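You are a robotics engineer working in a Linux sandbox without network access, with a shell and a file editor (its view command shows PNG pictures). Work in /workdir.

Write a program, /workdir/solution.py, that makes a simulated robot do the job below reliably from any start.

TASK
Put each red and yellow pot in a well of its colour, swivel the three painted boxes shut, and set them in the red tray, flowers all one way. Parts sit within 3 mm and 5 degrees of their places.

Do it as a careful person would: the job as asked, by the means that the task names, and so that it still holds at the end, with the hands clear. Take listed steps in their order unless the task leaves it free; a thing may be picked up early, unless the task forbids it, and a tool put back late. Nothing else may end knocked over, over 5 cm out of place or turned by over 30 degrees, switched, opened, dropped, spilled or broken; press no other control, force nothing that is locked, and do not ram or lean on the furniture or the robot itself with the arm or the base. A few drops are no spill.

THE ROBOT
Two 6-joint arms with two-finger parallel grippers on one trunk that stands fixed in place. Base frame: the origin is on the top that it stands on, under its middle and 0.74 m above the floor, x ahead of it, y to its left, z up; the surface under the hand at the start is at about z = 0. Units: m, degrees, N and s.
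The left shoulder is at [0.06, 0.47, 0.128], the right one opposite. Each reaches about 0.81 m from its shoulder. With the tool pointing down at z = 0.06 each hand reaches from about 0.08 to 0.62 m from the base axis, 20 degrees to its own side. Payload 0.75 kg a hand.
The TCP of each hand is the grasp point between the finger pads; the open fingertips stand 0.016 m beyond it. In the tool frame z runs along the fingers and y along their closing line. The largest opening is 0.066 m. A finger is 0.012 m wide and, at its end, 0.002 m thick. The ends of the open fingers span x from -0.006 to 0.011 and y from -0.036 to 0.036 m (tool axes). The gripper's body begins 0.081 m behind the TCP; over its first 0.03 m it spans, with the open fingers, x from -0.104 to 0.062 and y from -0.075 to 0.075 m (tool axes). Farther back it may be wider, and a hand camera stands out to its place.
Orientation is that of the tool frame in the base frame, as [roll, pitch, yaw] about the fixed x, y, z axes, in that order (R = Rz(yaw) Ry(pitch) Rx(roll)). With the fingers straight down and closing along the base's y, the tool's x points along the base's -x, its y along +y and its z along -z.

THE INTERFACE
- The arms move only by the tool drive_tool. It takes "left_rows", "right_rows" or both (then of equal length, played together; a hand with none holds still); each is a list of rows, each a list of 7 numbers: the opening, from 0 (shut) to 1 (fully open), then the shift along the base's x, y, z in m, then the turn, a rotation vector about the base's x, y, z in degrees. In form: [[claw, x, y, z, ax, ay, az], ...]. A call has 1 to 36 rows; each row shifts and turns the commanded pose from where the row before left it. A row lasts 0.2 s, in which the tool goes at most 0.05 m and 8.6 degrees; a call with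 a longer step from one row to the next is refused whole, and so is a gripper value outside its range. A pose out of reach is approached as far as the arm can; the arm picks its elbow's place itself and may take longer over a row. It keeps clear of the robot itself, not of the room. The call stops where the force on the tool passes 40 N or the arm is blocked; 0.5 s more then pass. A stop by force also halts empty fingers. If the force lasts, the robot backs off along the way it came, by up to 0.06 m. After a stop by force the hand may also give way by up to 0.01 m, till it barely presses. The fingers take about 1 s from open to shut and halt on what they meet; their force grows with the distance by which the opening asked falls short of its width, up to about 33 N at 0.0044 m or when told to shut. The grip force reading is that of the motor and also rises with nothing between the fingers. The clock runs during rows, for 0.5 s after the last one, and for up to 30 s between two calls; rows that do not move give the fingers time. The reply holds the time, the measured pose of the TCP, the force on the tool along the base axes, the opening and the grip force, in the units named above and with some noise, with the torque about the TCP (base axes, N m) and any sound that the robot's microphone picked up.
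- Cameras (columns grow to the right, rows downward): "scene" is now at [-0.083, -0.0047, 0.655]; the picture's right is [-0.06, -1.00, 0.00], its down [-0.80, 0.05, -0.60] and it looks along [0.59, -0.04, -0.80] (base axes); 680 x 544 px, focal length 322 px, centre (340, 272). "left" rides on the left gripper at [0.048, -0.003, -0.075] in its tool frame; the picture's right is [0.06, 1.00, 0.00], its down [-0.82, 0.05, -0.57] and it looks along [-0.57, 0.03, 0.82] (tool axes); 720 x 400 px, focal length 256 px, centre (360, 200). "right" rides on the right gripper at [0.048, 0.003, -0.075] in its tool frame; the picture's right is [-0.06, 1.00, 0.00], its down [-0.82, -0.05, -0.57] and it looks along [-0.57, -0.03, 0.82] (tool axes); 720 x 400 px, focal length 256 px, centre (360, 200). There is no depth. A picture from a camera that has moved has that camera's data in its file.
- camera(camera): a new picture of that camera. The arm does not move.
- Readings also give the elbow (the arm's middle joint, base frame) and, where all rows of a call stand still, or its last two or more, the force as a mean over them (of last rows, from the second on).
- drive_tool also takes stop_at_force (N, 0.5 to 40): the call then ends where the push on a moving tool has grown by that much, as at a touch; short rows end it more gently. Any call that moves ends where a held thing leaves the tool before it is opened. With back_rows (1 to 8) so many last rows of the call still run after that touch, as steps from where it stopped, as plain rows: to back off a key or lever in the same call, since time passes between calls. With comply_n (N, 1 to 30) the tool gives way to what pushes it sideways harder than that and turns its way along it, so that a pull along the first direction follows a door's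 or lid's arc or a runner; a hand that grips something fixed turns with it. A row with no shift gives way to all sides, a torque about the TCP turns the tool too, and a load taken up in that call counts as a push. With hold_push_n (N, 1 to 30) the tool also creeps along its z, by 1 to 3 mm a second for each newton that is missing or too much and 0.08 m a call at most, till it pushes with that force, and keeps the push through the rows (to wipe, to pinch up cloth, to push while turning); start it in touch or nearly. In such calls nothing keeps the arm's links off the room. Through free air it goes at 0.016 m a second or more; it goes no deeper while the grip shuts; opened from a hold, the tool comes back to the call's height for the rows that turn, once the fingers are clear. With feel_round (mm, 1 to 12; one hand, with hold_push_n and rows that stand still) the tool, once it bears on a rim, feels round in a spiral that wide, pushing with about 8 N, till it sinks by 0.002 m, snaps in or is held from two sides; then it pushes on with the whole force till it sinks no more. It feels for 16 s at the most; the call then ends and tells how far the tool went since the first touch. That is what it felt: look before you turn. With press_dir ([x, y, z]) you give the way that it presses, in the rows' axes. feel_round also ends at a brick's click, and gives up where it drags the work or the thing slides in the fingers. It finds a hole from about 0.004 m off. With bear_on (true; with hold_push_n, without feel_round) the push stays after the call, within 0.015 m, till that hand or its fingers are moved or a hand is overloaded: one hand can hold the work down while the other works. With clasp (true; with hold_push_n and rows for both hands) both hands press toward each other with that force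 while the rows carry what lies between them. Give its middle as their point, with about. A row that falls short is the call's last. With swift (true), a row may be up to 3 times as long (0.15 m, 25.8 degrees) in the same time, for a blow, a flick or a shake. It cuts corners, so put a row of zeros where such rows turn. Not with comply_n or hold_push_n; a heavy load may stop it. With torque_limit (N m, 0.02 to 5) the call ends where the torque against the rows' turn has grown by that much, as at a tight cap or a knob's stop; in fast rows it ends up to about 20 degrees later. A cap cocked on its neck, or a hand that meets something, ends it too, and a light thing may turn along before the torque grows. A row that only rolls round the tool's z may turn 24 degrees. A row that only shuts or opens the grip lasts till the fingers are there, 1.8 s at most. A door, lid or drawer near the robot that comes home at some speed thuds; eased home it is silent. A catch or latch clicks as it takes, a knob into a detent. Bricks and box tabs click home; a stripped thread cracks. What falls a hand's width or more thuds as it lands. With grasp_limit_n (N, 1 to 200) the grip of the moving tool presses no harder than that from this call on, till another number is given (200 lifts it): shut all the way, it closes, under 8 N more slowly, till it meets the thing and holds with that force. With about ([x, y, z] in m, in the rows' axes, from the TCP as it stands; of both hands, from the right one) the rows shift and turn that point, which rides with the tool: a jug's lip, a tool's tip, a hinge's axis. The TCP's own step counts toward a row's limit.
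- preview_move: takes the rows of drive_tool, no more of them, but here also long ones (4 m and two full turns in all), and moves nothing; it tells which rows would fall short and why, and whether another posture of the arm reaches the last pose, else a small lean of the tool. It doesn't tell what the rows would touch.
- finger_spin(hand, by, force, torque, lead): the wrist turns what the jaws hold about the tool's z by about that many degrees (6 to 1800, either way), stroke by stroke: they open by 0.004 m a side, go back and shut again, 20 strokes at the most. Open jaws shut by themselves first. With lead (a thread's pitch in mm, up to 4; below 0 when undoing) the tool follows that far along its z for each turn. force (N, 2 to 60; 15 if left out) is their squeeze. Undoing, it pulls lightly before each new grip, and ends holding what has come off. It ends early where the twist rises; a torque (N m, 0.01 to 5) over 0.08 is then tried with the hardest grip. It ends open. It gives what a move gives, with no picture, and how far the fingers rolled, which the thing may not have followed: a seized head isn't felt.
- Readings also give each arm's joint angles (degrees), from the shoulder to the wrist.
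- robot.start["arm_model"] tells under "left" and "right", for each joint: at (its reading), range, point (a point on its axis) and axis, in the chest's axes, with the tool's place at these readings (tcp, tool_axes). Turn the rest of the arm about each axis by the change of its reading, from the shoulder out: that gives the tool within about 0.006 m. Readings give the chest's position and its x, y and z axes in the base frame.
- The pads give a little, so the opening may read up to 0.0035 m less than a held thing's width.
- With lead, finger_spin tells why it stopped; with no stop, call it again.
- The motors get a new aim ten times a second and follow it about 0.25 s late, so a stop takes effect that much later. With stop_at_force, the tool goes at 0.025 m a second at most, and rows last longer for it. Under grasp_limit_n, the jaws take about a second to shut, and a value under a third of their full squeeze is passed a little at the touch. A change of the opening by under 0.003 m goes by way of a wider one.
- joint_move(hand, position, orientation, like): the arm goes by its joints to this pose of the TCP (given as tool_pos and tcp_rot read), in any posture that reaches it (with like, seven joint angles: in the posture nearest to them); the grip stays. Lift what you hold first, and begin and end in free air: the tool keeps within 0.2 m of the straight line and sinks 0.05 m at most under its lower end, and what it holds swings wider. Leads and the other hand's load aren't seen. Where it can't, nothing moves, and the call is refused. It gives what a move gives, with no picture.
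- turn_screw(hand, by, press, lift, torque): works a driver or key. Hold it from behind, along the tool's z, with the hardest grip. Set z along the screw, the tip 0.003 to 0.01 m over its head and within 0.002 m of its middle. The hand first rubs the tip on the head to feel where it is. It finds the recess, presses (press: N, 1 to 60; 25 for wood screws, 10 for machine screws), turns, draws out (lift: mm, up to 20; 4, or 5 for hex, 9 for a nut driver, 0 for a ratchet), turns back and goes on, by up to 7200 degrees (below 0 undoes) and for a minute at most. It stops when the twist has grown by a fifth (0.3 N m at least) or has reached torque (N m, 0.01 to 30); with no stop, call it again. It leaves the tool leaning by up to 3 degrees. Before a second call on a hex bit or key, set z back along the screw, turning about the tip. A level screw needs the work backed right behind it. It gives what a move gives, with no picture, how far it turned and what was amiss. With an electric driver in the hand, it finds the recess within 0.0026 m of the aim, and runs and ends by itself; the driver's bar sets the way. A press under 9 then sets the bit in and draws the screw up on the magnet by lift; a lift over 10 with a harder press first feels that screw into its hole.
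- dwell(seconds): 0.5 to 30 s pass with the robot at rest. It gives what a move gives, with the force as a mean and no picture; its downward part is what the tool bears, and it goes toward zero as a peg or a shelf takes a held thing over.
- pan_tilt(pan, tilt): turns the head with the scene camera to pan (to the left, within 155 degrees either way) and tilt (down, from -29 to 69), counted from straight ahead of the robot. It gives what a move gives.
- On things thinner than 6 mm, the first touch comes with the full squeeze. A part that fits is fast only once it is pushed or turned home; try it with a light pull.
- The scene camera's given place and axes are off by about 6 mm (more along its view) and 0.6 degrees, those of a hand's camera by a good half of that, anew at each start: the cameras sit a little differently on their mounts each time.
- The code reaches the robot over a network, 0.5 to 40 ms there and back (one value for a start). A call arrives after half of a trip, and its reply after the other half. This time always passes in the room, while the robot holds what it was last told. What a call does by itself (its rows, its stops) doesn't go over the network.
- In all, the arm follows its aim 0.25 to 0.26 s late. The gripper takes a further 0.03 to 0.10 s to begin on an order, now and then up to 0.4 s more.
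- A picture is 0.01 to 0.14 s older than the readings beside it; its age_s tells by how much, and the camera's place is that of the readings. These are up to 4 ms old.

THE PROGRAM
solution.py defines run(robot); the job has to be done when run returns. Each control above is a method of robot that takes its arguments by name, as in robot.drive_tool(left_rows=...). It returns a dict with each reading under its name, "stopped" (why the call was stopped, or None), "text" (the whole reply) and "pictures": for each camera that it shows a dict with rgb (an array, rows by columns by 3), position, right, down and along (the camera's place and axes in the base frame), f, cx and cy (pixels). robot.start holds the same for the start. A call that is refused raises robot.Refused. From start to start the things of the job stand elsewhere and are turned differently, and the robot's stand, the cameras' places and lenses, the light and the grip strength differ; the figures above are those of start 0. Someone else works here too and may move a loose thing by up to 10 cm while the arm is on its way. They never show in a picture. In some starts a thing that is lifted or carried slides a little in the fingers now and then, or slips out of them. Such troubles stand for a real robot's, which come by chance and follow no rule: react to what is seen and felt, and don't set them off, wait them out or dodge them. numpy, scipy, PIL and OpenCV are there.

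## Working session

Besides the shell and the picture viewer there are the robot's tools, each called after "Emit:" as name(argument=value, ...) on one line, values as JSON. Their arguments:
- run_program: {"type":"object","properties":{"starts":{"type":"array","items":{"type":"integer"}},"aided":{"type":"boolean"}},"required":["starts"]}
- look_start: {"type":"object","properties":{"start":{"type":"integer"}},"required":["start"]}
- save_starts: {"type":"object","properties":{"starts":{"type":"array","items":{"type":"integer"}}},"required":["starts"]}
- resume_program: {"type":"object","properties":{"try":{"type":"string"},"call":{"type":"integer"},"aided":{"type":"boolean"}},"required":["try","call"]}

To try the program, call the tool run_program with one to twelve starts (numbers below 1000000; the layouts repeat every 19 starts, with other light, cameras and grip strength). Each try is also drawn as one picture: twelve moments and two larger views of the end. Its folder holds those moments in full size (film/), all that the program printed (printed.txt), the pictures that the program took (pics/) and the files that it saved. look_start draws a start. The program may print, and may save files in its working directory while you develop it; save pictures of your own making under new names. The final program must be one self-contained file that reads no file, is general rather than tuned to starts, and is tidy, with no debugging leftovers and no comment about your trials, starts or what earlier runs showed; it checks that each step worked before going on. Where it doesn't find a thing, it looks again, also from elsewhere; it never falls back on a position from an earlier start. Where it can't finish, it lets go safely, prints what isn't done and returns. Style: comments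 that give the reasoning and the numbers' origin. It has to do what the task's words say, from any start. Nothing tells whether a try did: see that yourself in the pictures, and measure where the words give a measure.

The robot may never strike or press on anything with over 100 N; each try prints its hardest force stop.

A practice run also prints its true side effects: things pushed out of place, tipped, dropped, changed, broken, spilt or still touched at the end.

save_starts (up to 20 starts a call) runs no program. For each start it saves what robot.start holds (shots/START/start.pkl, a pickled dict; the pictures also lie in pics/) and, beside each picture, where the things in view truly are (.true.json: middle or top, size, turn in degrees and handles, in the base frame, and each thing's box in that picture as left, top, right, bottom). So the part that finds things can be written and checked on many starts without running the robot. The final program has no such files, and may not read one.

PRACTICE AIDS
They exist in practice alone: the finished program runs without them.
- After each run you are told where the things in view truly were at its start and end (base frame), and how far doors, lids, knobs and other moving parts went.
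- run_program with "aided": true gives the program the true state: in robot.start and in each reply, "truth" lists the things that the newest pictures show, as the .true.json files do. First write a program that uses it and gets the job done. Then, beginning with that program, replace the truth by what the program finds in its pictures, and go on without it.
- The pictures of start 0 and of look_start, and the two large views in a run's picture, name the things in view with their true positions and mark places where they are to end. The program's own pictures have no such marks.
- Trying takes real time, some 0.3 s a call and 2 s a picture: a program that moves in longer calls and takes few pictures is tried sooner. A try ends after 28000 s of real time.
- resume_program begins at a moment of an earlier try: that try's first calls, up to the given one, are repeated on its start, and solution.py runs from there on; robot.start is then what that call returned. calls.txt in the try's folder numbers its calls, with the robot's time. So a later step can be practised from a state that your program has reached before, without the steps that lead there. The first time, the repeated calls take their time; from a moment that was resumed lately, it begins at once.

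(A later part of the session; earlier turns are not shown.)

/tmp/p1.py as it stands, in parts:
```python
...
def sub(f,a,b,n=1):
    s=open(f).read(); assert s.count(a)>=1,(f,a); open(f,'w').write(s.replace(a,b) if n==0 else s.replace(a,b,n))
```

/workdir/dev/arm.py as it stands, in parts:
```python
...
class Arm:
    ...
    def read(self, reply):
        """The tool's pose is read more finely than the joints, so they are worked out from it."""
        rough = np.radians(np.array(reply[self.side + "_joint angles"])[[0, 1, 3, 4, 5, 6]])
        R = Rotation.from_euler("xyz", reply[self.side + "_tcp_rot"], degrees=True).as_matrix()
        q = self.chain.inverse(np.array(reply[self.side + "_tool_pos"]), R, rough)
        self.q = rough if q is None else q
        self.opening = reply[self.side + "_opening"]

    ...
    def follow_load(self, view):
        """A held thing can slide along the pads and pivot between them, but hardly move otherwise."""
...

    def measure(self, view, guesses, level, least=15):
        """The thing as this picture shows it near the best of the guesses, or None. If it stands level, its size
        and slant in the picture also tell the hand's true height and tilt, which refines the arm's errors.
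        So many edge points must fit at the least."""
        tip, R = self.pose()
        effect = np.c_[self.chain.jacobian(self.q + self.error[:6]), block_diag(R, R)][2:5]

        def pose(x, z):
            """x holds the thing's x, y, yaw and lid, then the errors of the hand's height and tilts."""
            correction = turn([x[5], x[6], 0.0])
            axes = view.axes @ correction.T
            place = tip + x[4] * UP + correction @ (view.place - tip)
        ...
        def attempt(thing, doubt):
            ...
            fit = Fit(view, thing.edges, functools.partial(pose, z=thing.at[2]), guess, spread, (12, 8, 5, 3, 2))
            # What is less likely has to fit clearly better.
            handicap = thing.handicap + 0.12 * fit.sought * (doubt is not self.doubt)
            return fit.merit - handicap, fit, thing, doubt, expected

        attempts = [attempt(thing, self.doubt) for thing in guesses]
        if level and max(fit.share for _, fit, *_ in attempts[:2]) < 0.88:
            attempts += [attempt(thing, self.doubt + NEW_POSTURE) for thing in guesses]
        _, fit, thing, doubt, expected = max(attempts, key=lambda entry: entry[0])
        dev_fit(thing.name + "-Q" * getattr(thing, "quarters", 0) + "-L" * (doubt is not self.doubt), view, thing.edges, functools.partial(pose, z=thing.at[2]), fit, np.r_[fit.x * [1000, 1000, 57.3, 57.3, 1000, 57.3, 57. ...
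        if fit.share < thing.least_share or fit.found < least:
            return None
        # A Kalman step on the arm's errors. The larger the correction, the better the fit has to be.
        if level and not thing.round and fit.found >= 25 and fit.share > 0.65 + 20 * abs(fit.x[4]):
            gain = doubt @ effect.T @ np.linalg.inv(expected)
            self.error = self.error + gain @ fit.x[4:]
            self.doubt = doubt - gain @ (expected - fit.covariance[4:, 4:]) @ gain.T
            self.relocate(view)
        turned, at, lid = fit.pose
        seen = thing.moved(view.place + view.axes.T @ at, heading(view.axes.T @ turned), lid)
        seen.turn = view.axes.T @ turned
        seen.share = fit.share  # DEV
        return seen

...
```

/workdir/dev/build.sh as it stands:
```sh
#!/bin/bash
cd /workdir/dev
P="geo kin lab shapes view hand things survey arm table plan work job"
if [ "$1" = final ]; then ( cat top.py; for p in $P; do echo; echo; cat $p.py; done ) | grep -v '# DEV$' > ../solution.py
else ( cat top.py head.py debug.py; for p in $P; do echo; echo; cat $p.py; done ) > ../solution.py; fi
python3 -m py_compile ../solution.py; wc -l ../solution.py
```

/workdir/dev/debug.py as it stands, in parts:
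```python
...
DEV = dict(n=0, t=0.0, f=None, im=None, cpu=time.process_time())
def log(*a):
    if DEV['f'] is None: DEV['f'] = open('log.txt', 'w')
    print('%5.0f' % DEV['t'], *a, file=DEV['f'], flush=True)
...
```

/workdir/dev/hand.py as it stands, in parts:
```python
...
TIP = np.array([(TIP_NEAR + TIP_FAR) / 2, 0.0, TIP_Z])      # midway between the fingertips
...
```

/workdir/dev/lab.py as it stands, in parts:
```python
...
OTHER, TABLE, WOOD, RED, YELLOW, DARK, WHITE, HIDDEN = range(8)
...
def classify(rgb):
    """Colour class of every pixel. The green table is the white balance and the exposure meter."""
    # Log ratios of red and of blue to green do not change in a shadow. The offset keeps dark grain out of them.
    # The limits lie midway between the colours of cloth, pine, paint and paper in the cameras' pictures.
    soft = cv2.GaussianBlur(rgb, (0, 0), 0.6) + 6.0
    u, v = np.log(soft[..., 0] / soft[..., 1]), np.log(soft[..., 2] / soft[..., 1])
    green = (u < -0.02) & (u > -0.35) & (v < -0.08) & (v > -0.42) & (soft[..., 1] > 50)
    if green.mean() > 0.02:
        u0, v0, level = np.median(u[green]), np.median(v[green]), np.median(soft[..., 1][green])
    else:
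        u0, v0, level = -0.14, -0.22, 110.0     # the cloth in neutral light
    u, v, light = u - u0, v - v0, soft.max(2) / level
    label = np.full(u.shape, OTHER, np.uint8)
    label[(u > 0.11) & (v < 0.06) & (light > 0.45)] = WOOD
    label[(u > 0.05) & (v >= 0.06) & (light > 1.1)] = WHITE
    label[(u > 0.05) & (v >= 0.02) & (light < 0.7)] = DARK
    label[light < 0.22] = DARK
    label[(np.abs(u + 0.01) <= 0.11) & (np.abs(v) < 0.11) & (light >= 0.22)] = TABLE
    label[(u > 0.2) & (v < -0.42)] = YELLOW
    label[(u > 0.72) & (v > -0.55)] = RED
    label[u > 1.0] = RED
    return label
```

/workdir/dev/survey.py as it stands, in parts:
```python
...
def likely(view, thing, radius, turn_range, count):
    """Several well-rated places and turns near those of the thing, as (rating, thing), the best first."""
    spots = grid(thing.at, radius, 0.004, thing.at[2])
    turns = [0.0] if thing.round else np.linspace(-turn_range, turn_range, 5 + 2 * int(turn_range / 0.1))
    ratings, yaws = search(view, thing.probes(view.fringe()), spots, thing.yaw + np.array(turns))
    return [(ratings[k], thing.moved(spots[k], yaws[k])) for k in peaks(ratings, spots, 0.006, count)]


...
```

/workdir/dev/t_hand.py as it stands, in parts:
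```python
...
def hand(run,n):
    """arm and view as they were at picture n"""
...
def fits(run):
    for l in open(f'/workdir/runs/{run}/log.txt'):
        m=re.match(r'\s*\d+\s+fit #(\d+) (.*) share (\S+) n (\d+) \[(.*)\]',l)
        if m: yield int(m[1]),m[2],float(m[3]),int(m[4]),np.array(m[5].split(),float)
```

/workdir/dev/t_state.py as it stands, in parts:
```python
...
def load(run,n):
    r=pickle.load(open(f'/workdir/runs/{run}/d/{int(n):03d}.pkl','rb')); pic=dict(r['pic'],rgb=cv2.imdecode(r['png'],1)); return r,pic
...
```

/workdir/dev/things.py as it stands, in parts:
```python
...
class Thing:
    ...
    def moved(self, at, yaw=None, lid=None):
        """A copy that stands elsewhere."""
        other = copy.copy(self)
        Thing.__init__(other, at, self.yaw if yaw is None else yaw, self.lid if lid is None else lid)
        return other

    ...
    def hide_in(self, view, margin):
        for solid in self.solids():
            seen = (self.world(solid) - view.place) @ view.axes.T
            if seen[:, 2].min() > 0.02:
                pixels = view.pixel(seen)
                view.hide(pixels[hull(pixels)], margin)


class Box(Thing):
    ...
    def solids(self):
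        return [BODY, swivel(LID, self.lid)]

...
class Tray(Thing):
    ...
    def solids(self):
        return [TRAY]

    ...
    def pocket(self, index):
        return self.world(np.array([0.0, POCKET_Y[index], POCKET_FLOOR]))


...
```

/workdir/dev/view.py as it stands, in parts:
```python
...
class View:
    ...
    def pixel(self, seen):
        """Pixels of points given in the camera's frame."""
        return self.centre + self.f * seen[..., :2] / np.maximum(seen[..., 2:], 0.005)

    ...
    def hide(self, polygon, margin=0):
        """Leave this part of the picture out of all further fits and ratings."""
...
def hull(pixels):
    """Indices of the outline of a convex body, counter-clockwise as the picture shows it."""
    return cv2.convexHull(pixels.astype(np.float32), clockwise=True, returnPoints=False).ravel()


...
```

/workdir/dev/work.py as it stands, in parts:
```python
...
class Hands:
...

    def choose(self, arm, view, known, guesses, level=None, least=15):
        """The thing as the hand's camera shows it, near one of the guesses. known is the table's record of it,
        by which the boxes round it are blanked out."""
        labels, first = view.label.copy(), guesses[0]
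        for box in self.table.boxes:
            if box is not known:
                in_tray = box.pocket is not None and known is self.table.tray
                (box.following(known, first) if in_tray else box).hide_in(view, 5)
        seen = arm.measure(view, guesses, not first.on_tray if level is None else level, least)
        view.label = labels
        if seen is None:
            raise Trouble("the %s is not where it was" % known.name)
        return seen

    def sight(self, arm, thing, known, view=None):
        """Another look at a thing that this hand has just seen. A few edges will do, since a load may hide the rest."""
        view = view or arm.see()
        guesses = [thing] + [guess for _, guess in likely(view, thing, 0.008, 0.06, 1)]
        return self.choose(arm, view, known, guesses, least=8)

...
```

```bash
cd /workdir/dev; cat plan.py; cat debug.py; cat t_y.py; cat /tmp/p1.py
```

```text
# ---- Planning ----

HOVER = 0.06            # the first look is from this far above a grip, where a whole box is in view
SHUT = np.radians(2.0)  # a lid counts as shut within this; the task allows 5 degrees
YAWS = np.radians(np.arange(0, 360, 15))
# Where the closed fingers bear on an opened lid: 75 mm from the pivot, at the lid's middle height.
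PUSH = np.array([0.030, BOX_HALF[1] + 0.007, 0.030])


class Grip:
    """How a hand takes a thing: the point that its axis passes through, its yaw from the thing's, its lean,
    its opening on the way down, and its lean on letting go. Grips of one family carry the thing alike."""

    def __init__(self, point, yaw, lean, opening, cost, family, release=None):
        self.point, self.yaw, self.lean, self.opening = np.array(point), yaw, np.radians(lean), opening
        self.release = self.lean if release is None else np.radians(release)
        self.cost, self.family = cost + 0.012 * abs(lean), family

    def pose(self, thing, lean=None):
        R = attitude(thing.yaw + self.yaw, self.lean if lean is None else lean)
        return thing.world(self.point) + 0.0035 * R[:, 2], R        # the pads reach past the point


# A pot is held round its belly, from any side. A box is held across its width, above the tray's rim
# and best a little toward the camera, which then sees the near end and the tray beyond it.
POT_GRIPS = [Grip((0, 0, POT_H / 2), yaw, lean, opening, cost, lean)
             for yaw in YAWS for lean in (0, 12, 24, 34) for opening, cost in ((0.048, 0.0), (0.041, 0.25))]
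# To turn a pot, the hand leans both ways as far as its body stays 20 mm clear of the table. A lying pot
# rights itself from 30 degrees on, so a smaller lean will do where room is short.
INVERTED_GRIPS = [Grip((0, 0, POT_H / 2), yaw, lean, 0.048, 0.0, (yaw, lean), release)
                  for yaw in YAWS for lean, release in ((-35, 50), (46, -38))]
LYING_GRIPS = [Grip((0, 0, POT_R), yaw, lean, 0.052, cost, (yaw, lean), release)
               for yaw, lean, release, cost in ((0.0, -38, 46, 0.0), (0.0, -15, 46, 0.5),
                                                (np.pi, 50, -35, 0.0), (np.pi, 25, -35, 0.5))]
BOX_GRIPS = [Grip((x * np.cos(yaw), 0, z), yaw, lean, opening, a + b + c, (yaw, lean))
             for yaw in (0.0, np.pi) for lean in (0, 10, -10, 20, -20, 32, -32)
             for x, a in ((-0.014, 0.0), (0.0, 0.1), (0.014, 0.15), (-0.028, 0.3))
             for z, b in ((0.0175, 0.0), (0.0235, 0.3)) for opening, c in ((0.063, 0.0), (0.056, 0.2))]


class Move:
    """An arm takes a thing to a target, which may be given relative to an anchor: a box or the tray."""

    def __init__(self, merit, arm, thing, grip, target, anchor):
        self.merit, self.arm, self.thing, self.grip, self.target, self.anchor = merit, arm, thing, grip, target, anchor


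def push_path(box, yaw, lean):
    """Poses of the closed fingers, from beside the lid round its arc. The box turns along by
    about a seventh of the way, so the arc goes on beyond shut."""
    R = attitude(yaw, lean)
    angles = np.linspace(box.lid, -0.08 - 0.07 * box.lid, 4 + int(box.lid / 0.11))
    points = [swivel(PUSH + [0, 0.012, 0], box.lid)] + [swivel(PUSH, angle) for angle in angles]
    return [(box.world(point) + 0.008 * R[:, 2], R) for point in points]


def sweep(lid):
    """Points that a lid and the fingers behind it pass through in shutting."""
    rim = np.array([(0.052, -0.025), (0.052, 0.0), (0.052, 0.025), (0.0, 0.025), (0.03, 0.05)])
    rim = np.c_[rim, np.full(len(rim), BOX_TOP + 0.003)]
    return np.vstack([swivel(rim, angle) for angle in np.linspace(-0.3, lid, 3 + int(max(lid, 0) / 0.2))])


class Planner:
    """Chooses the hand, grip and places that leave the most room."""

    def __init__(self, table, arms):
        self.table, self.arms = table, arms
        self.snags = []         # (arm, pose) where a step failed; a new try keeps away from them

    def merits(self, arm, poses, openings, blocks):
        """1 for a pose with room and reach to spare, less for tight ones, minus infinity for impossible ones."""
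        tips, turns = np.array([p for p, _ in poses]), np.array([R for _, R in poses])
        yaws = np.arctan2(-turns[:, 0, 1], turns[:, 1, 1])
        twist = np.abs(wrap(yaws - arm.polar(tips)[0]))
        stretch = arm.stretch(tips + HOVER * UP, turns)
        # The scene camera misplaces things by up to 15 mm; the hand must still reach them then.
        possible = (stretch < STRETCH - 0.018) & (twist < 2.75)
        room = np.zeros(len(poses))
        if possible.any():
            hands = np.array([hand_points(opening) for opening in np.broadcast_to(openings, len(poses))[possible]])
            hands = tips[possible, None] + hands @ turns[possible].transpose(0, 2, 1)
            room[possible] = self.table.room(hands, blocks).min(1)
        merit = np.minimum(room / 0.014, 1.0) - 8 * np.maximum(stretch - 0.55, 0) - 0.04 * twist
        for other, (tip, R) in self.snags:
            if other is arm:
                near = np.linalg.norm((tips - tip)[:, :2], axis=1) < 0.04
                merit -= 0.4 * (near & (np.abs(wrap(yaws - heading(R))) < 0.4))
        return np.where(room > 0.003, merit, -np.inf)

    @staticmethod
    def first_reachable(arm, merits, poses):
        """The best pose that the arm reaches with its wrist well bent, so that it gets there without flipping over."""
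        for k in np.argsort(-merits)[:12]:
            if merits[k] == -np.inf:
                break
            angles = [arm.solve(raised(poses[k], by)) for by in (0.0, HOVER)]
            if all(q is not None and abs(q[3]) < 1.3 and q[4] > 0.35 for q in angles):
                return k
        return None

    def grips(self, arm, thing, grips=None):
        """The best grip of each family, with its merit."""
        grips = grips or (POT_GRIPS if thing.round else BOX_GRIPS)
        poses = [grip.pose(thing) for grip in grips]
        blocks = self.table.blocks([thing, self.table.tray] if thing.on_tray else [thing])
        merits = self.merits(arm, poses, [grip.opening for grip in grips], blocks) - [grip.cost for grip in grips]
        best = []
        for family in dict.fromkeys(grip.family for grip in grips):
            k = self.first_reachable(arm, np.where([grip.family == family for grip in grips], merits, -np.inf), poses)
            if k is not None:
                best.append((merits[k], grips[k]))
        return best

    def move(self, arm, thing, grips, targets, anchor=None):
        """The best move to one of the targets, given as (cost, the thing as it shall stand), or None."""
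        blocks = self.table.blocks([thing, anchor]) + (anchor.blocks()[1:] if anchor else [])
        best = None
        for merit, grip in sorted(grips, key=lambda pair: -pair[0]) if targets else []:
            if best and best.merit >= merit + 1:
                break
            poses = [grip.pose(target, grip.release) for _, target in targets]
            merits = merit + self.merits(arm, poses, thing.width + 0.007, blocks) - [cost for cost, _ in targets]
            k = self.first_reachable(arm, merits, poses)
            if k is not None and (best is None or merits[k] > best.merit):
                best = Move(merits[k], arm, thing, grip, targets[k][1], anchor)
        return best

    def into_well(self, arm, pot, grips, box):
        """The pot's foot, which stands 5 mm out of the fingers, ends 2.5 mm down the well. The camera sees
        the box best along its length."""
        mouth = box.well(pot.colour, BOX_TOP - 0.0025)
        moves = []
        for merit, grip in grips:
            targets = [(0.15 * abs(np.sin(yaw)), pot.moved(mouth, box.yaw + yaw - grip.yaw)) for yaw in YAWS]
            moves.append(self.move(arm, pot, [(merit, grip)], targets, box))
        return best_of(moves)

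    def into_pocket(self, arm, box, grips):
        """The middle pocket comes first, as on the leaflet; the first box sets the flowers' direction."""
        tray = self.table.tray
        placed = [other for other in self.table.boxes if other is not box and other.pocket is not None]
        yaws = [yaw for yaw in (tray.yaw, tray.yaw + np.pi)
                if all(np.cos(yaw - other.yaw) > 0 for other in placed if other.seated)]
        free = [index for index in range(3) if all(other.pocket != index for other in placed)]
        targets = [(0.0 if index == 1 else 0.3, box.moved(tray.pocket(index), yaw)) for index in free for yaw in yaws]
        return self.move(arm, box, grips, targets, tray)

    def free_places(self, thing, arms, near=None, wanted=0.05, vacate=False):
        """Free places for a thing within easy reach of these arms, as targets, the best first.
        Unless it is to vacate its present place, that counts as free too."""
        blocks = self.table.blocks([] if vacate else [thing])
        low, high = (self.table.room(CELLS + z * UP, blocks) for z in (0.0, BOX_TOP + 0.003))
        spots = CELLS[::4, ::4].reshape(-1, 3)
        reach = np.array([arm.polar(spots)[1] for arm in arms])
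        # Ahead of the shoulders and between them, where the parked arms hide nothing, and well in from the edge.
        good = (spots[:, 0] > 0.07) & (np.abs(spots[:, 1]) < SHOULDER[1]) & (self.table.inland[cell_of(spots)] > 0.08)
        good &= (reach.max(0) < 0.565) & (reach.min(0) > 0.2)
        spots, reach = spots[good], reach.max(0)[good]
        near = thing.at if near is None else near
        yaws = [0.0] if thing.round else thing.yaw + YAWS
        costs = []
        for yaw in yaws:
            room = low[cell_of(spots[:, None] + thing.skin() @ rz(yaw).T)].min(1)
            if thing.lid > 0.2:
                room = np.minimum(room, 0.012 + high[cell_of(spots[:, None] + sweep(thing.lid) @ rz(yaw).T)].min(1)
                                  + 1.0 * (not thing.filled[RED] or not thing.filled[YELLOW]))
            costs.append(np.where(room > 0.018, 25 * np.maximum(wanted - room, 0) + np.linalg.norm(spots - near, axis=1)
                                  + 6 * np.maximum(reach - 0.51, 0) + 0.05 * abs(wrap(yaw - thing.yaw)), np.inf))
        costs, places = np.array(costs), []
        while len(places) < 40 and costs.min() < np.inf:
            row, k = np.unravel_index(costs.argmin(), costs.shape)
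            places.append((costs[row, k], thing.moved(spots[k], yaws[row])))
            alike = np.abs(wrap(np.array(yaws) - yaws[row])) < 0.3
            costs[np.ix_(alike, np.linalg.norm(spots - spots[k], axis=1) < 0.025)] = np.inf
        return places

    def aside(self, thing, usable=lambda arm, place: True, vacate=False):
        """A move to a free place that passes the test for some arm: the same one or, failing that, the other.
        With None for the place, the test tells whether that arm can use any place at all."""
        grips = {arm: self.grips(arm, thing) for arm in self.arms}
        for hand_over in (False, True):
            moves = []
            for arm in (arm for arm in self.arms if grips[arm]):
                taker = self.arms[1 - self.arms.index(arm)] if hand_over else arm
                if not usable(taker, None):
                    continue
                for cost, place in self.free_places(thing, {arm, taker}, vacate=vacate):
                    turns = [(cost, place.moved(place.at, yaw)) for yaw in YAWS] if thing.round else [(cost, place)]
                    move = self.move(arm, thing, grips[arm], turns)
                    if move and self.supposing(thing, place, lambda: usable(taker, place)):
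                        moves.append(move)
                        if sum(other.arm is arm for other in moves) >= 3:
                            break
            if moves:
                return best_of(moves)
        return None

    def turn_up(self, arm, pot):
        """A quarter turn that ends at a roomy place, where the next one can start."""
        grips = self.grips(arm, pot, LYING_GRIPS if pot.quarters == 1 else INVERTED_GRIPS)
        grips = sorted(grips, key=lambda pair: -pair[0])[:4]
        targets = [(cost, Pot(place.at, pot.colour, pot.quarters - 1, yaw))
                   for cost, place in self.free_places(pot, [arm], wanted=0.09)[:8] for yaw in YAWS] if grips else []
        return self.move(arm, pot, grips, targets)

    def look_down(self, thing, height):
        """The best (arm, pose) with the fingertips at this height from which a box or the tray lies across
        the picture, above the fingers, or None."""
        options, across = [], np.sin if thing is self.table.tray else np.cos
        for arm in self.arms:
            bearing, radius = arm.polar(thing.at)
            tip = thing.at + height * UP - max(radius - 0.645 + height, 0.0) * rz(bearing)[:, 0]
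            turns = [(yaw, lean) for yaw in thing.yaw + YAWS[::2] for lean in (0.0, 0.25)]
            back = 0.4 * (height - 0.085)       # the camera looks ahead past the fingertips
            poses = [(tip - (back + 0.06 * lean) * rz(yaw)[:, 0], attitude(yaw, lean)) for yaw, lean in turns]
            costs = [0.2 * abs(across(yaw - thing.yaw)) + lean for yaw, lean in turns]
            merits = self.merits(arm, poses, FULL_OPENING, self.table.blocks()) - costs
            k = self.first_reachable(arm, merits, poses)
            if k is not None:
                options.append((merits[k], arm, poses[k]))
        return max(options, key=lambda option: option[0])[1:] if options else None

    def look_at(self, spot):
        """The (arm, pose) from which most of a pot at this spot would show past the boxes, or None."""
        pot = ring(0.012, POT_H / 2, 8) + spot
        views = list(itertools.product(YAWS, (0.0, 0.06, 0.12, 0.17), (0.055, 0.08)))
        poses = [(spot + z * UP - back * rz(yaw)[:, 0], attitude(yaw, 0.25 * (back > 0.1))) for yaw, back, z in views]
        options = []
        for arm in self.arms:
            rays = np.array([tip + R @ (arm.mount - TIP) for tip, R in poses])[:, None] - pot
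            blocked = np.zeros(rays.shape[:2], bool)
            for z in (0.012, 0.019, BOX_TOP, 0.03, LID_TOP):
                crossings = (pot + rays * (z - POT_H / 2) / rays[..., 2:]) * [1, 1, 0]
                blocked |= gap_to([box.blocks()[int(z > BOX_TOP)] for box in self.table.boxes], crossings) < 0.002
            costs = 2 * blocked.mean(1) + [back for _, back, _ in views]
            merits = self.merits(arm, poses, FULL_OPENING, self.table.blocks()) - costs
            k = self.first_reachable(arm, merits, poses)
            if k is not None:
                options.append((merits[k], arm, poses[k]))
        return max(options, key=lambda option: option[0])[1:] if options else None

    def supposing(self, thing, place, question):
        """The answer to a question if the thing stood at that place."""
        things = self.table.pots if thing.round else self.table.boxes
        index = things.index(thing)
        things[index], place.pocket, place.on_tray = place, None, False
        try:
            return question()
        finally:
            things[index] = thing

    def push(self, arm, box):
        """The best (merit, arm, yaw, lean) to push a lid shut with, or None."""
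        blocks = self.table.blocks([box])
        if self.table.room(box.world(sweep(box.lid)), blocks).min() < 0.008:
            return None
        yaws, options = arm.polar(box.at)[0] + np.radians([0, 45, -45, 90, -90, 135, -135]), []
        for yaw, lean in itertools.product(yaws, np.radians([0, 15, 30])):
            path = push_path(box, yaw, lean)
            poses = path[:1] + path[1::2] + path[-1:]
            options.append((self.merits(arm, poses, 0.0, blocks).min() - 0.6 * lean, arm, yaw, lean, poses))
        for merit, arm, yaw, lean, poses in sorted(options, key=lambda option: -option[0])[:4]:
            if merit > -np.inf and all(arm.solve(pose) is not None for pose in poses):
                return merit, arm, yaw, lean
        return None


def best_of(moves):
    return max(filter(None, moves), key=lambda move: move.merit, default=None)
import os
np.set_printoptions(precision=1, suppress=True, linewidth=200)
DEV = dict(n=0, t=0.0, f=None, im=None, cpu=time.process_time())
def log(*a):
    if DEV['f'] is None: DEV['f'] = open('log.txt', 'w')
    print('%5.0f' % DEV['t'], *a, file=DEV['f'], flush=True)
def dev_start(robot):
    os.makedirs('d', exist_ok=True)
    for name in ('drive_tool', 'dwell'):
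        def wrapped(f=getattr(robot, name), **k):
            r = f(**k); DEV['t'] = r['t']; return r
        try: setattr(robot, name, wrapped)
        except Exception as e: print(e)
def dev_picture(arm, view, picture):
    DEV['n'] += 1; DEV['im'] = np.ascontiguousarray(picture['rgb'][..., ::-1]).copy(); DEV['name'] = 'd/%03d' % DEV['n']
    cv2.imwrite(DEV['name'] + '.jpg', DEV['im'])
    pickle.dump(dict(png=cv2.imencode('.png', picture['rgb'])[1], pic={k: v for k, v in picture.items() if k != 'rgb'}, place=view.place, axes=view.axes, side=arm.side, q=arm.q, error=arm.error, doubt=arm.doubt, opening=arm.opening, mount=arm.mount, optics=arm.optics,
                     hold=arm.hold if arm.load else None, load=arm.load and (arm.load.name, arm.load.lid)), open(DEV['name'] + '.pkl', 'wb'))
def dev_fit(name, view, edges, pose, fit, x):
    log('  fit #%d' % DEV['n'], name, 'share %.2f n %d' % (fit.share, fit.found), x)
    R, t, lid = pose(fit.x)
    for kind, pts, w, ol in edges(view, R, t, lid):
        for u in view.pixel((swivel(pts, lid) if ol else pts) @ R.T + t):
            if np.abs(u).max() < 2000 and view.labels(u) != HIDDEN: cv2.circle(DEV['im'], tuple(int(v) for v in np.rint(u * 16)), 14, (255, 0, 255) if 'hold' in name else (255, 128, 0), -1, cv2.LINE_AA, 4)
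    cv2.putText(DEV['im'], '#%d t%.0f' % (DEV['n'], DEV['t']), (125, 14), 0, 0.5, (255, 255, 255)); cv2.imwrite(DEV['name'] + '.jpg', DEV['im'])
def dev_survey(view, table, picture):
    DEV['n'] += 1; im = np.ascontiguousarray(picture['rgb'][..., ::-1]).copy()
    for z, c in ((0, (255, 0, 255)),):
        u = np.rint(view.project(CELLS[table.clear[z] == 0])).astype(int); u = u[(u[:, 0] >= 0) & (u[:, 0] < im.shape[1]) & (u[:, 1] >= 0) & (u[:, 1] < im.shape[0])]; im[u[:, 1], u[:, 0], 1] = 0
    for t in table.things() + table.doubtful:
        for s in t.solids():
            p = view.project(t.world(s)); cv2.polylines(im, [np.rint(p[hull(p)]).astype('i4')], True, (0, 0, 0) if t in table.doubtful else (255, 255, 0), 1)
    cv2.putText(im, '#%d t%.0f' % (DEV['n'], DEV['t']), (125, 180), 0, 0.5, (255, 0, 0)); cv2.imwrite('d/%03d.jpg' % DEV['n'], im)
    pickle.dump(dict(png=cv2.imencode('.png', picture['rgb'])[1], pic={k: v for k, v in picture.items() if k != 'rgb'}, side='scene',
        boxes=[(b.at, b.yaw, b.lid, dict(b.filled), b.shut, b.seated) for b in table.boxes]), open('d/%03d.pkl' % DEV['n'], 'wb'))
    log('SURVEY #%d cpu %.0f' % (DEV['n'], time.process_time() - DEV['cpu']), ' '.join('%s(%.0f,%.0f%s|%.2f %.2f)' % (t.name[0], *t.at[:2] * 1000, '' if t.round else ',%.0f' % np.degrees(t.yaw) + (',l%.0f%s%s%s%s' % (np.degrees(t.lid), 'R' * int(t.filled[RED]), 'Y' * int(t.filled[YELLOW]), 'S' * int(t.shut), 'T' * int(t.seated)) if t.name == 'box' else ''), getattr(t, 'rating', 0), getattr(t, 'share', 0)) for t in table.things()))
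def describe(step):
    m = step[1]
    if isinstance(m, Move): return '%s %s %s (%.0f,%.0f)->(%.0f,%.0f) merit %.2f grip x%.0f z%.0f yaw %.0f lean %.0f open %.0f' % (step[0].__name__, m.arm.side, m.thing.name, *m.thing.at[:2] * 1000, *m.target.at[:2] * 1000, m.merit, m.grip.point[0] * 1000, m.grip.point[2] * 1000, np.degrees(m.grip.yaw), np.degrees(m.grip.lean), m.grip.opening * 1000)
    return step[0].__name__ + ' ' + ' '.join(getattr(a, 'side', None) or (str(a.at[:2] * 1000) if hasattr(a, 'at') else str(np.round(a, 2)) if isinstance(a, (float, np.ndarray)) else '') for a in step[1:])
def dev_step(step): log('STEP', describe(step))
SABOTAGE = {}
DEV['rng'] = np.random.default_rng(sum(map(ord, os.getcwd())) * 7919)
def dev_sabotage(arm, rows):
    """open the jaws for a moment in the middle of a carry"""
    kind = arm.load and ('pot' if arm.load.round else 'box')
    if not kind or len(rows) < 12 or DEV['rng'].random() > SABOTAGE.get(kind, 0) or DEV.get('drops', 0) >= SABOTAGE.get('most', 3): return rows
    DEV['drops'] = DEV.get('drops', 0) + 1
    k = int(DEV['rng'].integers(2, len(rows) - 4)); rest = np.array(rows[k + 3:])
    log('SABOTAGE', kind, k, len(rows)); wide = min((arm.load.width + 0.012) / FULL_OPENING, 1.0)
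    p, R = arm.chain.forward(arm.aim)
    for r in rest[::-1]: p, R = p - r[1:4], turn(-np.radians(r[4:])) @ R
    arm.aim = arm.chain.inverse(p, R, arm.aim)
    return rows[:k] + [[wide] + r[1:] for r in rows[k:k + 3]] + [[wide] + [0.0] * 6] * 2 + [[0.0] * 7]
exec(open('/workdir/dev/t_hand.py').read())
np.set_printoptions(precision=2,suppress=True)
def held(run,n):
    a,v,r=hand(run,n)
    if r['load']:
        a.load=Box(np.zeros(3),0,r['load'][1]); a.hold=r['hold']; a.follow_load(v)
        for solid in a.load.solids():
            px=v.pixel((solid@a.hold[0].T+a.hold[1]+TIP-a.mount)@a.optics.T); v.hide(px[hull(px)],3)
    return a,v
a,v=held('021_start1011',120)
known=Tray([0.3775,0.116,0],np.radians(-90.5)); known.taken=[1,2] if np.linalg.norm(known.pocket(2)[:2]-[.446,.116])<.01 else [0,1]
rated=likely(v,known,0.028,0.2,8)
for r,g in rated: print(round(r,3),g.at*1000,np.degrees(g.yaw))
cols=np.array([[128,128,128],[0,140,0],[120,200,230],[0,0,255],[0,255,255],[0,0,0],[255,255,255],[200,0,200]],np.uint8)
lab=[cols[v.label]]
for g in [known,Tray([0.374,0.120,0],np.radians(-89))]:
    l=v.label.copy()
    for k in known.taken: Box(rated[0][1].pocket(k),rated[0][1].yaw).hide_in(v,5)
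    b=copy.copy(a); b.measure(v,[g],True); v.label=l
a,v,r=hand('021_start1001',60); lab.append(cols[v.label]); print(v.rgb[50,250],v.rgb[20,220],v.rgb[60,300],v.rgb[60,400])
print(open('/tmp/log.txt').read())
cv2.imwrite('/workdir/v/a.png',np.hstack(lab))
import re
def sub(f,a,b,n=1):
    s=open(f).read(); assert s.count(a)>=1,(f,a); open(f,'w').write(s.replace(a,b) if n==0 else s.replace(a,b,n))
```

```bash
cd /workdir/dev; cat t_hand.py; rm -f /tmp/log.txt; python3 t_y.py; grep -n "#11[89]\|#12[0-4]" ../runs/021_start1011/log.txt | cut -c1-220
```

```text
import sys,json,os,re,glob; os.chdir('/tmp'); exec(open('/workdir/solution.py').read())
class Rb: pass
_A={}
def hand(run,n):
    """arm and view as they were at picture n"""
    r=pickle.load(open(f'/workdir/runs/{run}/d/{int(n):03d}.pkl','rb')); pic=dict(r['pic'],rgb=cv2.imdecode(r['png'],1))
    if r['side'] not in _A:
        rb=Rb(); rb.start=pickle.load(open('/workdir/shots/0/start.pkl','rb')); _A[r['side']]=Arm(rb,r['side'])
    a=copy.copy(_A[r['side']]); a.q,a.error,a.doubt,a.opening,a.mount,a.optics=r['q'],r['error'].copy(),r['doubt'],r['opening'],r['mount'],r['optics']; a.shift=np.zeros(3)
    tip,R=a.pose(); a.shift=r['place']-(tip+R@(a.mount-TIP))
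    v=View(pic,r['place'],r['axes'])
    for side in (-1,1): v.hide(v.pixel((finger_outline(a.opening,side)-a.mount)@a.optics.T),4)
    os.makedirs('d',exist_ok=True); DEV['n']=int(n); DEV['im']=np.ascontiguousarray(pic['rgb'][...,::-1]).copy(); DEV['name']='/tmp/d/%03d'%int(n)
    return a,v,r
def fits(run):
    for l in open(f'/workdir/runs/{run}/log.txt'):
        m=re.match(r'\s*\d+\s+fit #(\d+) (.*) share (\S+) n (\d+) \[(.*)\]',l)
        if m: yield int(m[1]),m[2],float(m[3]),int(m[4]),np.array(m[5].split(),float)
0.258 [373.5 128.    0. ] -87.63521102434589
0.252 [361.5 124.    0. ] -84.77042204869177
0.246 [373.5 120.    0. ] -90.5
0.226 [353.5 124.    0. ] -84.77042204869177
0.225 [385.5 128.    0. ] -87.63521102434589
0.223 [357.5 132.    0. ] -90.5
0.209 [393.5 128.    0. ] -87.63521102434589
0.207 [365.5 132.    0. ] -87.63521102434589
[236. 237. 187.] [235. 238. 206.] [232. 224. 174.] [129. 145. 114.]
    0   fit #120 hold box share 0.78 n 73 [-0.13  0.01 -0.36 -0.01  0.25  0.58 -0.2 ]
    0   fit #120 tray share 0.17 n 18 [377.56 118.82 -90.58   0.     0.41  -0.08  -0.13   0.51   0.32   0.14]
    0   fit #120 tray share 0.74 n 92 [376.17 120.39 -89.1    0.     0.44  -0.08  -0.2    0.48   0.29   0.04]

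541:  644   fit #118 box share 0.95 n 107 [211.8 -11.  -28.9  -0.2   0.1   0.2   0.1   0.1   0.2   0.2]
543:  646   fit #119 box share 0.83 n 86 [211.9 -11.1 -28.9  -0.2  -0.2   0.2   0.1   0.1   0.1   0.1]
547:  653   fit #120 hold box share 0.78 n 73 [-0.1  0.  -0.4 -0.   0.3  0.6 -0.2]
548:  653   fit #120 tray share 0.63 n 85 [361.2 120.2 -89.1   0.    0.5  -0.1  -0.2   8.    0.3   0. ]
551:  655   fit #121 hold box share 0.83 n 78 [-0.   0.   0.2  0.2 -0.2  0.2 -0.2]
552:  655   fit #121 tray share 0.42 n 19 [361.  120.3 -89.    0.   -0.2  -0.    0.    8.    0.3   0.2]
556:  661   fit #122 hold box share 0.83 n 79 [-0.   0.1  0.2  0.1 -0.1 -0.1 -0.3]
563:  672 SURVEY #123 cpu 132 b(377,116,89,l1RYST|1.00 0.90) b(445,115,89,l0RYST|0.99 0.97) b(210,-14,-32,l0RYS|1.00 0.72) t(377,116,-91|0.00 0.00)
567:  679   fit #124 tray share 0.83 n 335 [376.1 113.8 -89.2   0.    0.2  -0.    0.2   0.4   0.3   0. ]
569:  679   fit #124 box share 0.97 n 91 [377.  114.3  90.9   0.5  -0.2  -0.    0.2   2.4   0.9   0.7]
571:  679   fit #124 box share 0.96 n 75 [445.6 116.5  90.9   0.1  -2.1  -0.2  -0.9   1.5   1.2   0.7]
```

```bash
cd /workdir/dev; cat > t_glare.py <<'EOF'
exec(open('/workdir/dev/t_hand.py').read())
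import random
def glare(rgb):
    soft = cv2.GaussianBlur(rgb, (0, 0), 0.6) + 6.0
    u, v = np.log(soft[..., 0] / soft[..., 1]), np.log(soft[..., 2] / soft[..., 1])
    green = (u < -0.02) & (u > -0.35) & (v < -0.08) & (v > -0.42) & (soft[..., 1] > 50)
    if green.mean() > 0.02: u0, v0, level = np.median(u[green]), np.median(v[green]), np.median(soft[..., 1][green])
    else: u0, v0, level = -0.14, -0.22, 110.0
    u, v, light = u - u0, v - v0, soft.max(2) / level
    return (u>0.04)&(light>1.35)&(soft[...,1]>215)
fs=sorted(glob.glob('/workdir/runs/02[01]_*/d/*.pkl')+glob.glob('/workdir/runs/01[89]_*/d/*.pkl')); print(len(fs)); random.seed(1); random.shuffle(fs)
res=[]
for f in fs[:2500]:
    r=pickle.load(open(f,'rb')); rgb=cv2.imdecode(r['png'],1).astype(np.float32)
    l=classify(rgb); ch=glare(rgb)&((l==TABLE)|(l==OTHER)); res.append((int(ch.sum()),f))
res.sort(reverse=True); print([r[0] for r in res[:40]], res[len(res)//2][0])
ims=[];seen=set()
for n,f in res:
    run=f.split('/')[3]
    if run in seen: continue
    seen.add(run)
    r=pickle.load(open(f,'rb')); rgb=cv2.imdecode(r['png'],1); l=classify(rgb.astype(np.float32)); ch=glare(rgb.astype(np.float32))&((l==TABLE)|(l==OTHER))
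    im=rgb[...,::-1].copy(); im[ch]=(255,0,0); im=cv2.resize(im,(480,267)); cv2.putText(im,f[13:],(5,260),0,.45,(0,0,255)); ims.append(im)
    if len(ims)==12: break
cv2.imwrite('/workdir/v/a.png',np.vstack([np.hstack(ims[i:i+3]) for i in range(0,12,3)]))
EOF
time python3 t_glare.py
```

```text
1905
[11578, 11260, 9569, 9114, 8925, 8873, 8830, 8421, 7502, 7227, 6948, 6485, 6466, 6311, 6249, 6153, 5962, 5747, 5103, 4861, 4834, 4791, 4634, 4217, 4180, 4161, 4118, 3918, 3915, 3822, 3750, 3720, 3659, 3483, 3468, 3461, 3396, 3206, 3083, 2947] 0
real	1m42.922s
user	1m36.725s
sys	0m4.968s
```

View /workdir/v/a.png

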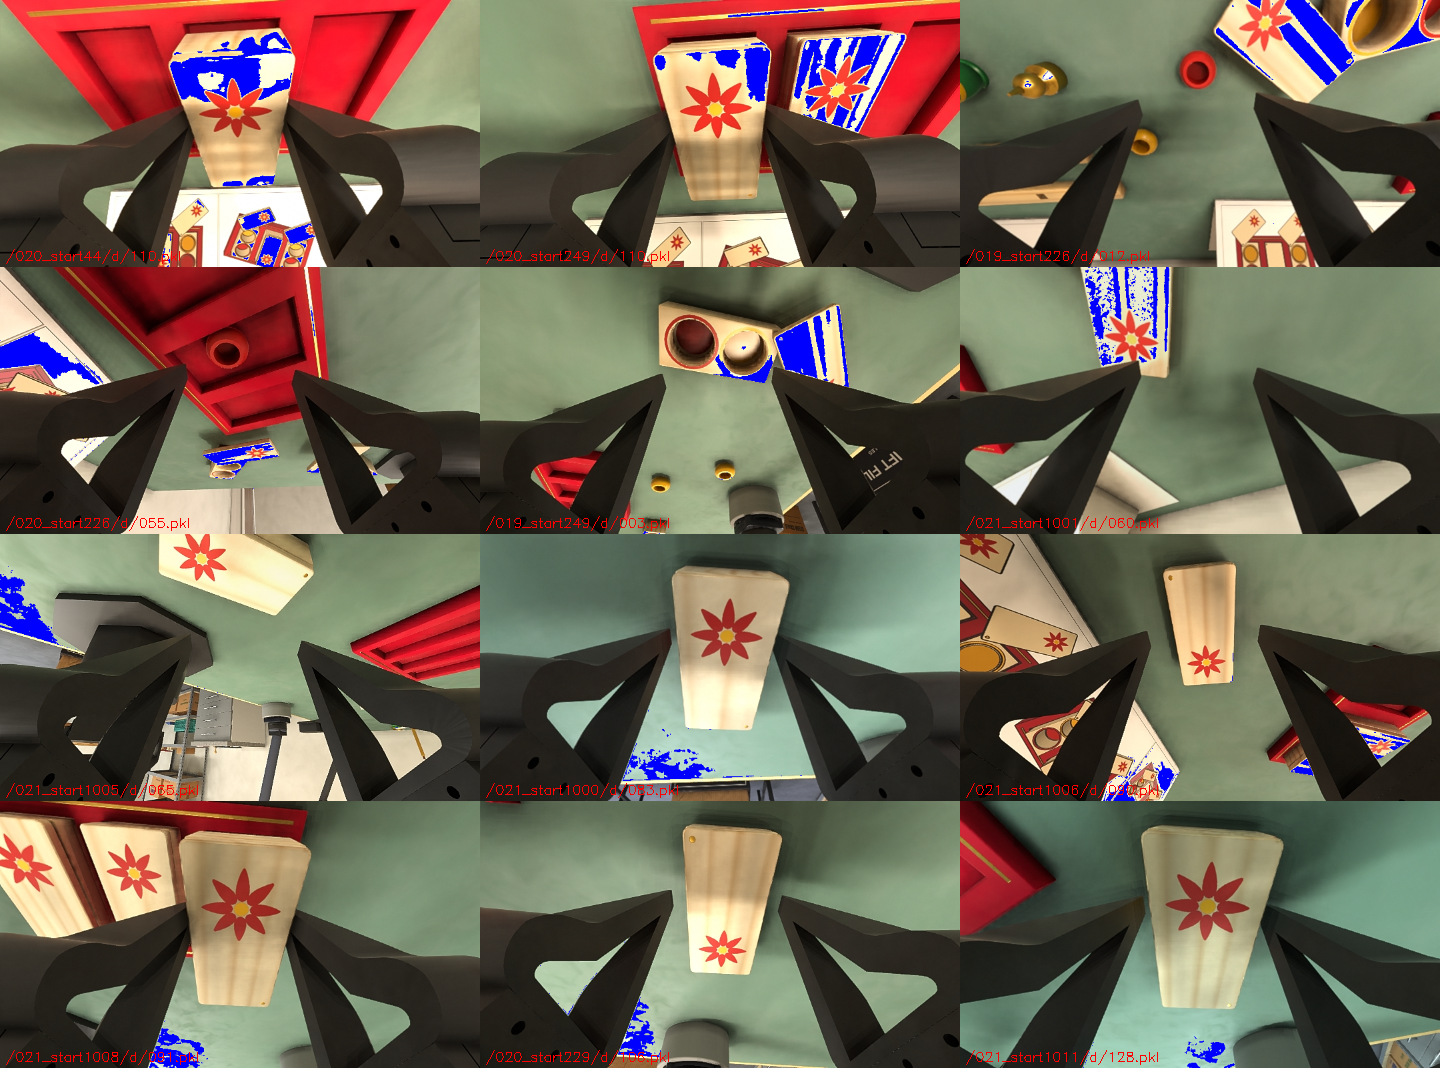

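```bash
cd /workdir/dev; sed -i 's/return (u>0.04)&(light>1.35)&(soft\[...,1\]>215)/return (u>0.06)\&(soft[...,0]>228)/' t_glare.py; grep -n "return (u" t_glare.py; python3 t_glare.py
```

```text
10:    return (u>0.06)&(soft[...,0]>228)
1905
[11578, 11260, 9530, 9110, 8923, 8873, 8829, 8421, 7502, 6973, 6667, 6540, 6482, 6261, 6222, 6153, 5953, 5413, 5103, 4858, 4829, 4773, 4591, 4422, 4215, 4180, 4088, 3912, 3821, 3723, 3720, 3683, 3667, 3658, 3483, 3465, 3461, 3396, 3080, 2947] 0
```

View /workdir/v/a.png

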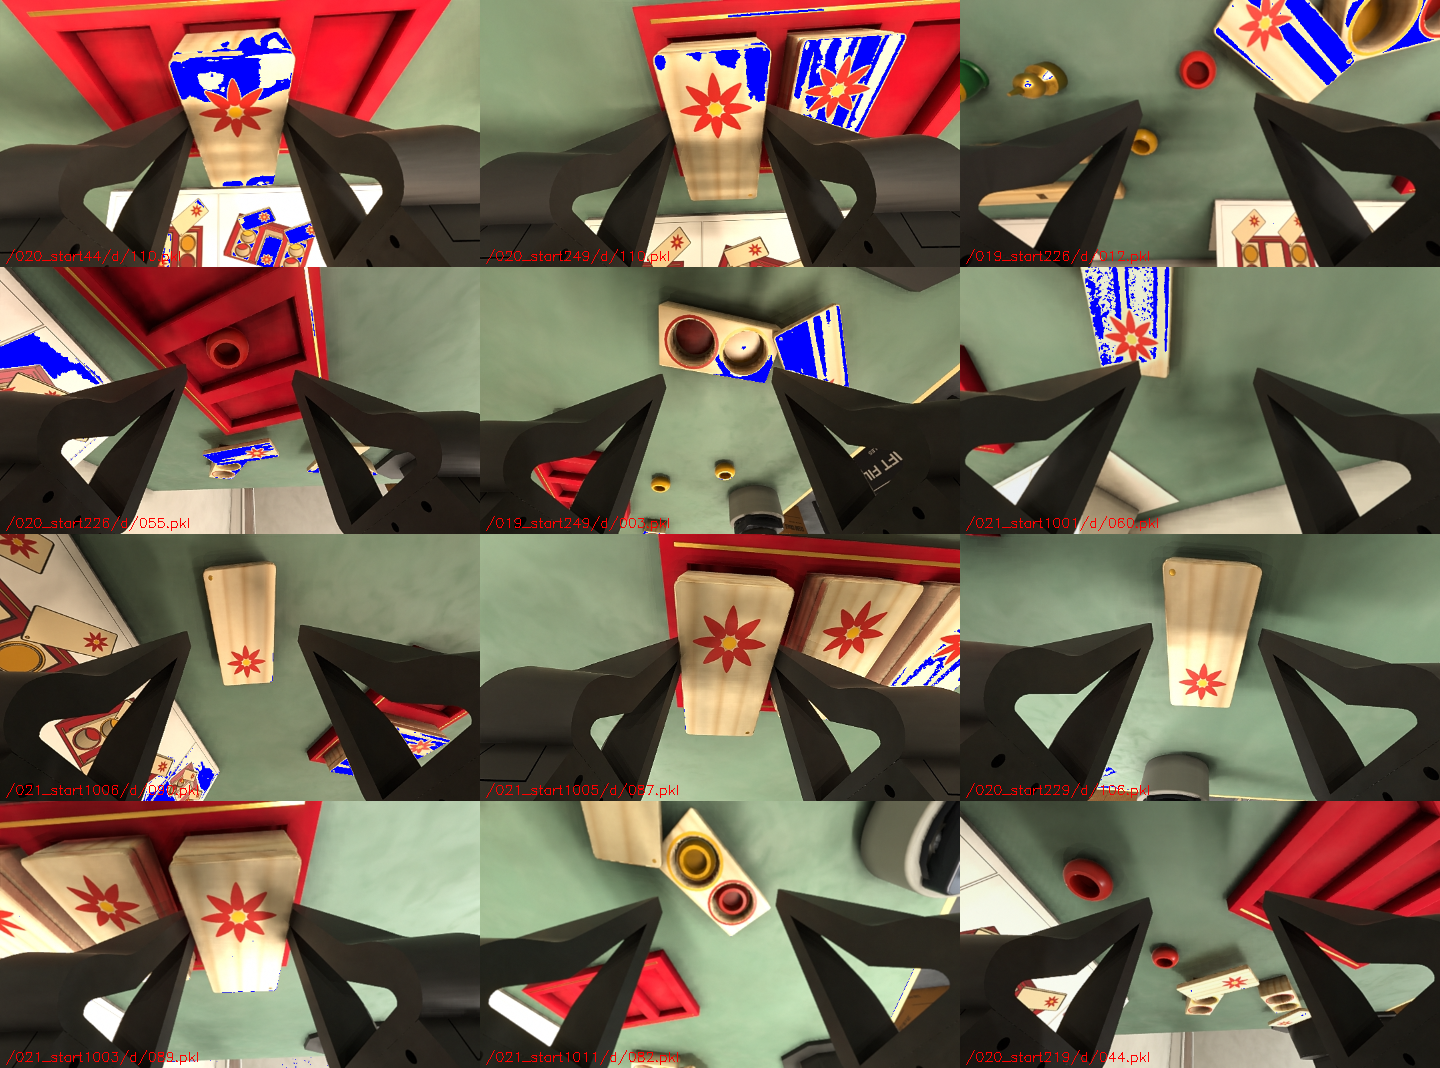

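```bash
cd /workdir; cp -r dev dev_bak21; cd dev; cat > /tmp/e1.py <<'EOF'
exec(open('/tmp/p1.py').read())
sub('lab.py','''    label[(u > 0.2) & (v < -0.42)] = YELLOW
''','''    label[(u > 0.06) & (soft[..., 0] > 228) & (label != WHITE)] = WOOD      # glare clips its red and turns it greenish
    label[(u > 0.2) & (v < -0.42)] = YELLOW
''')
sub('arm.py','''    def measure(self, view, guesses, level, least=15):
        """The thing as this picture shows it near the best of the guesses, or None. If it stands level, its size
        and slant in the picture also tell the hand's true height and tilt, which refines the arm's errors.
        So many edge points must fit at the least."""''','''    def measure(self, view, guesses, level, again=False):
        """The thing as this picture shows it near the best of the guesses, or None. If it stands level, its size
        and slant in the picture also tell the hand's true height and tilt, which refines the arm's errors.
        When it is seen again, a few edges will do, and what they leave open stays as it was guessed."""''')
sub('arm.py','''        _, fit, thing, doubt, expected = max(attempts, key=lambda entry: entry[0])
''','''        _, fit, thing, doubt, expected = max(attempts, key=lambda entry: entry[0])
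        # If only parallel edges have caught, the thing may lie anywhere along them.
        variances, ways = np.linalg.eigh(fit.covariance[:2, :2])
        if not again and fit.found and variances[1] > 0.004 ** 2:
            places = [np.r_[fit.x[:2] + step * ways[:, 1], thing.at[2]] for step in np.arange(-0.024, 0.025, 0.004)]
            attempts += [attempt(thing.moved(place, *fit.x[2:4]), doubt) for place in places]
            _, fit, thing, doubt, expected = max(attempts, key=lambda entry: entry[0])
            log("  slid")  # DEV
''')
sub('arm.py','fit.found < least:','fit.found < (8 if again else 15):')
sub('work.py','def choose(self, arm, view, known, guesses, level=None, least=15):','def choose(self, arm, view, known, guesses, level=None, again=False):')
sub('work.py','else level, least)','else level, again)')
sub('work.py','guesses, least=8)','guesses, again=True)')
EOF
python3 /tmp/e1.py; ./build.sh; cat > t_y.py <<'EOF'
exec(open('/workdir/dev/t_hand.py').read())
np.set_printoptions(precision=2,suppress=True)
def held(run,n):
    a,v,r=hand(run,n)
    if r['load']:
        a.load=Box(np.zeros(3),0,r['load'][1]); a.hold=r['hold']; a.follow_load(v)
        for solid in a.load.solids():
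            px=v.pixel((solid@a.hold[0].T+a.hold[1]+TIP-a.mount)@a.optics.T); v.hide(px[hull(px)],3)
    return a,v
a,v=held('021_start1011',120)
known=Tray([0.3775,0.116,0],np.radians(-90.5)); known.taken=[1,2] if np.linalg.norm(known.pocket(2)[:2]-[.446,.116])<.01 else [0,1]
rated=likely(v,known,0.028,0.2,4)
for k in known.taken: Box(rated[0][1].pocket(k),rated[0][1].yaw).hide_in(v,5)
t=time.time(); a.measure(v,[Tray([0.3615,0.124,0],np.radians(-84.8)),known],True); print(time.time()-t)
print([x for x in fits('021_start1001') if x[0] in (59,60)])
x=[x for x in fits('021_start1001') if x[0]==59][-1][4]
a,v,r=hand('021_start1001',60); a.measure(v,[Box([x[0]/1e3,x[1]/1e3,0],np.radians(x[2]),np.radians(x[3]))],True,True)
print(open('/tmp/log.txt').read())
EOF
rm -f /tmp/log.txt; python3 t_y.py; grep -n "#5[789]\|#6[01]" ../runs/021_start1001/log.txt | cut -c1-200
```

```text
2319 ../solution.py
0.1831803321838379
[(59, 'box', 0.9, 269, array([ 356.3,  281.3, -166.8,  130.3,    0. ,    0.2,    0.2,    0.1,    0.3,    0.1])), (59, 'red pot', 1.0, 48, array([333.6, 276.3,  -0. ,   0. ,   1.5,   0.1,  -1.7,   3.5,   3.5,   0. ])), (59, 'yellow pot', 1.0, 48, array([380.4, 284.8,  -0. ,   0. ,   1.7,  -0.3,   0.5,   2.2,   2.7,   0. ])), (60, 'box', 0.36, 17, array([ 355.2,  282.5, -167.7,  130.8,    0.2,   -0.1,    0. ,    1.4,    2.3,    2.8]))]
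    0   fit #120 hold box share 0.78 n 73 [-0.13  0.01 -0.36 -0.01  0.25  0.58 -0.2 ]
    0   fit #120 tray share 0.17 n 18 [377.56 118.82 -90.58   0.     0.41  -0.08  -0.13   0.51   0.32   0.14]
    0   fit #60 box share 0.00 n 0 [380.4  284.8   -0.     0.     0.     0.     0.     8.     8.     5.73]

248:  268   fit #57 box share 0.85 n 96 [ 448.6 -220.4   34.5    0.9   -0.1   -0.2    0.     0.4    0.4    0.2]
251:  272 SURVEY #58 cpu 40 b(177,255,-51,l129RY|0.97 0.78) b(357,281,-166,l131RY|0.95 0.67) b(448,-220,36,l0RYS|0.92 0.78) t(370,15,-44|0.00 0.00)
255:  278   fit #59 box share 0.90 n 269 [ 356.3  281.3 -166.8  130.3    0.     0.2    0.2    0.1    0.3    0.1]
257:  278   fit #59 red pot share 1.00 n 48 [333.6 276.3  -0.    0.    1.5   0.1  -1.7   3.5   3.5   0. ]
260:  278   fit #59 yellow pot share 1.00 n 48 [380.4 284.8  -0.    0.    1.7  -0.3   0.5   2.2   2.7   0. ]
265:  280   fit #60 box share 0.36 n 17 [ 355.2  282.5 -167.7  130.8    0.2   -0.1    0.     1.4    2.3    2.8]
269:  284 SURVEY #61 cpu 44 b(177,255,-51,l129RY|0.98 0.79) b(357,281,-166,l131RY|0.95 0.66) b(448,-220,35,l0RYS|0.91 0.78) t(370,15,-44|0.00 0.00)
```

```bash
cd /workdir/dev; sed -i 's/\[Tray(\[0.3615,0.124,0\],np.radians(-84.8)),known\]/[g for _,g in rated]+[known]/; s/if x\[0\]==59\]\[-1\]/if x[0]==59][0]/; /^print(\[x for/d' t_y.py; rm -f /tmp/log.txt; python3 t_y.py
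```

```text
0.3853633403778076
    0   fit #120 hold box share 0.78 n 73 [-0.13  0.01 -0.36 -0.01  0.25  0.58 -0.2 ]
    0   fit #120 tray share 0.74 n 92 [376.17 120.39 -89.1    0.     0.44  -0.08  -0.19   0.48   0.29   0.04]
    0   fit #60 box share 0.53 n 25 [ 355.61  281.84 -166.96  130.12    0.27   -0.06    0.02    1.47    2.15    2.82]
```

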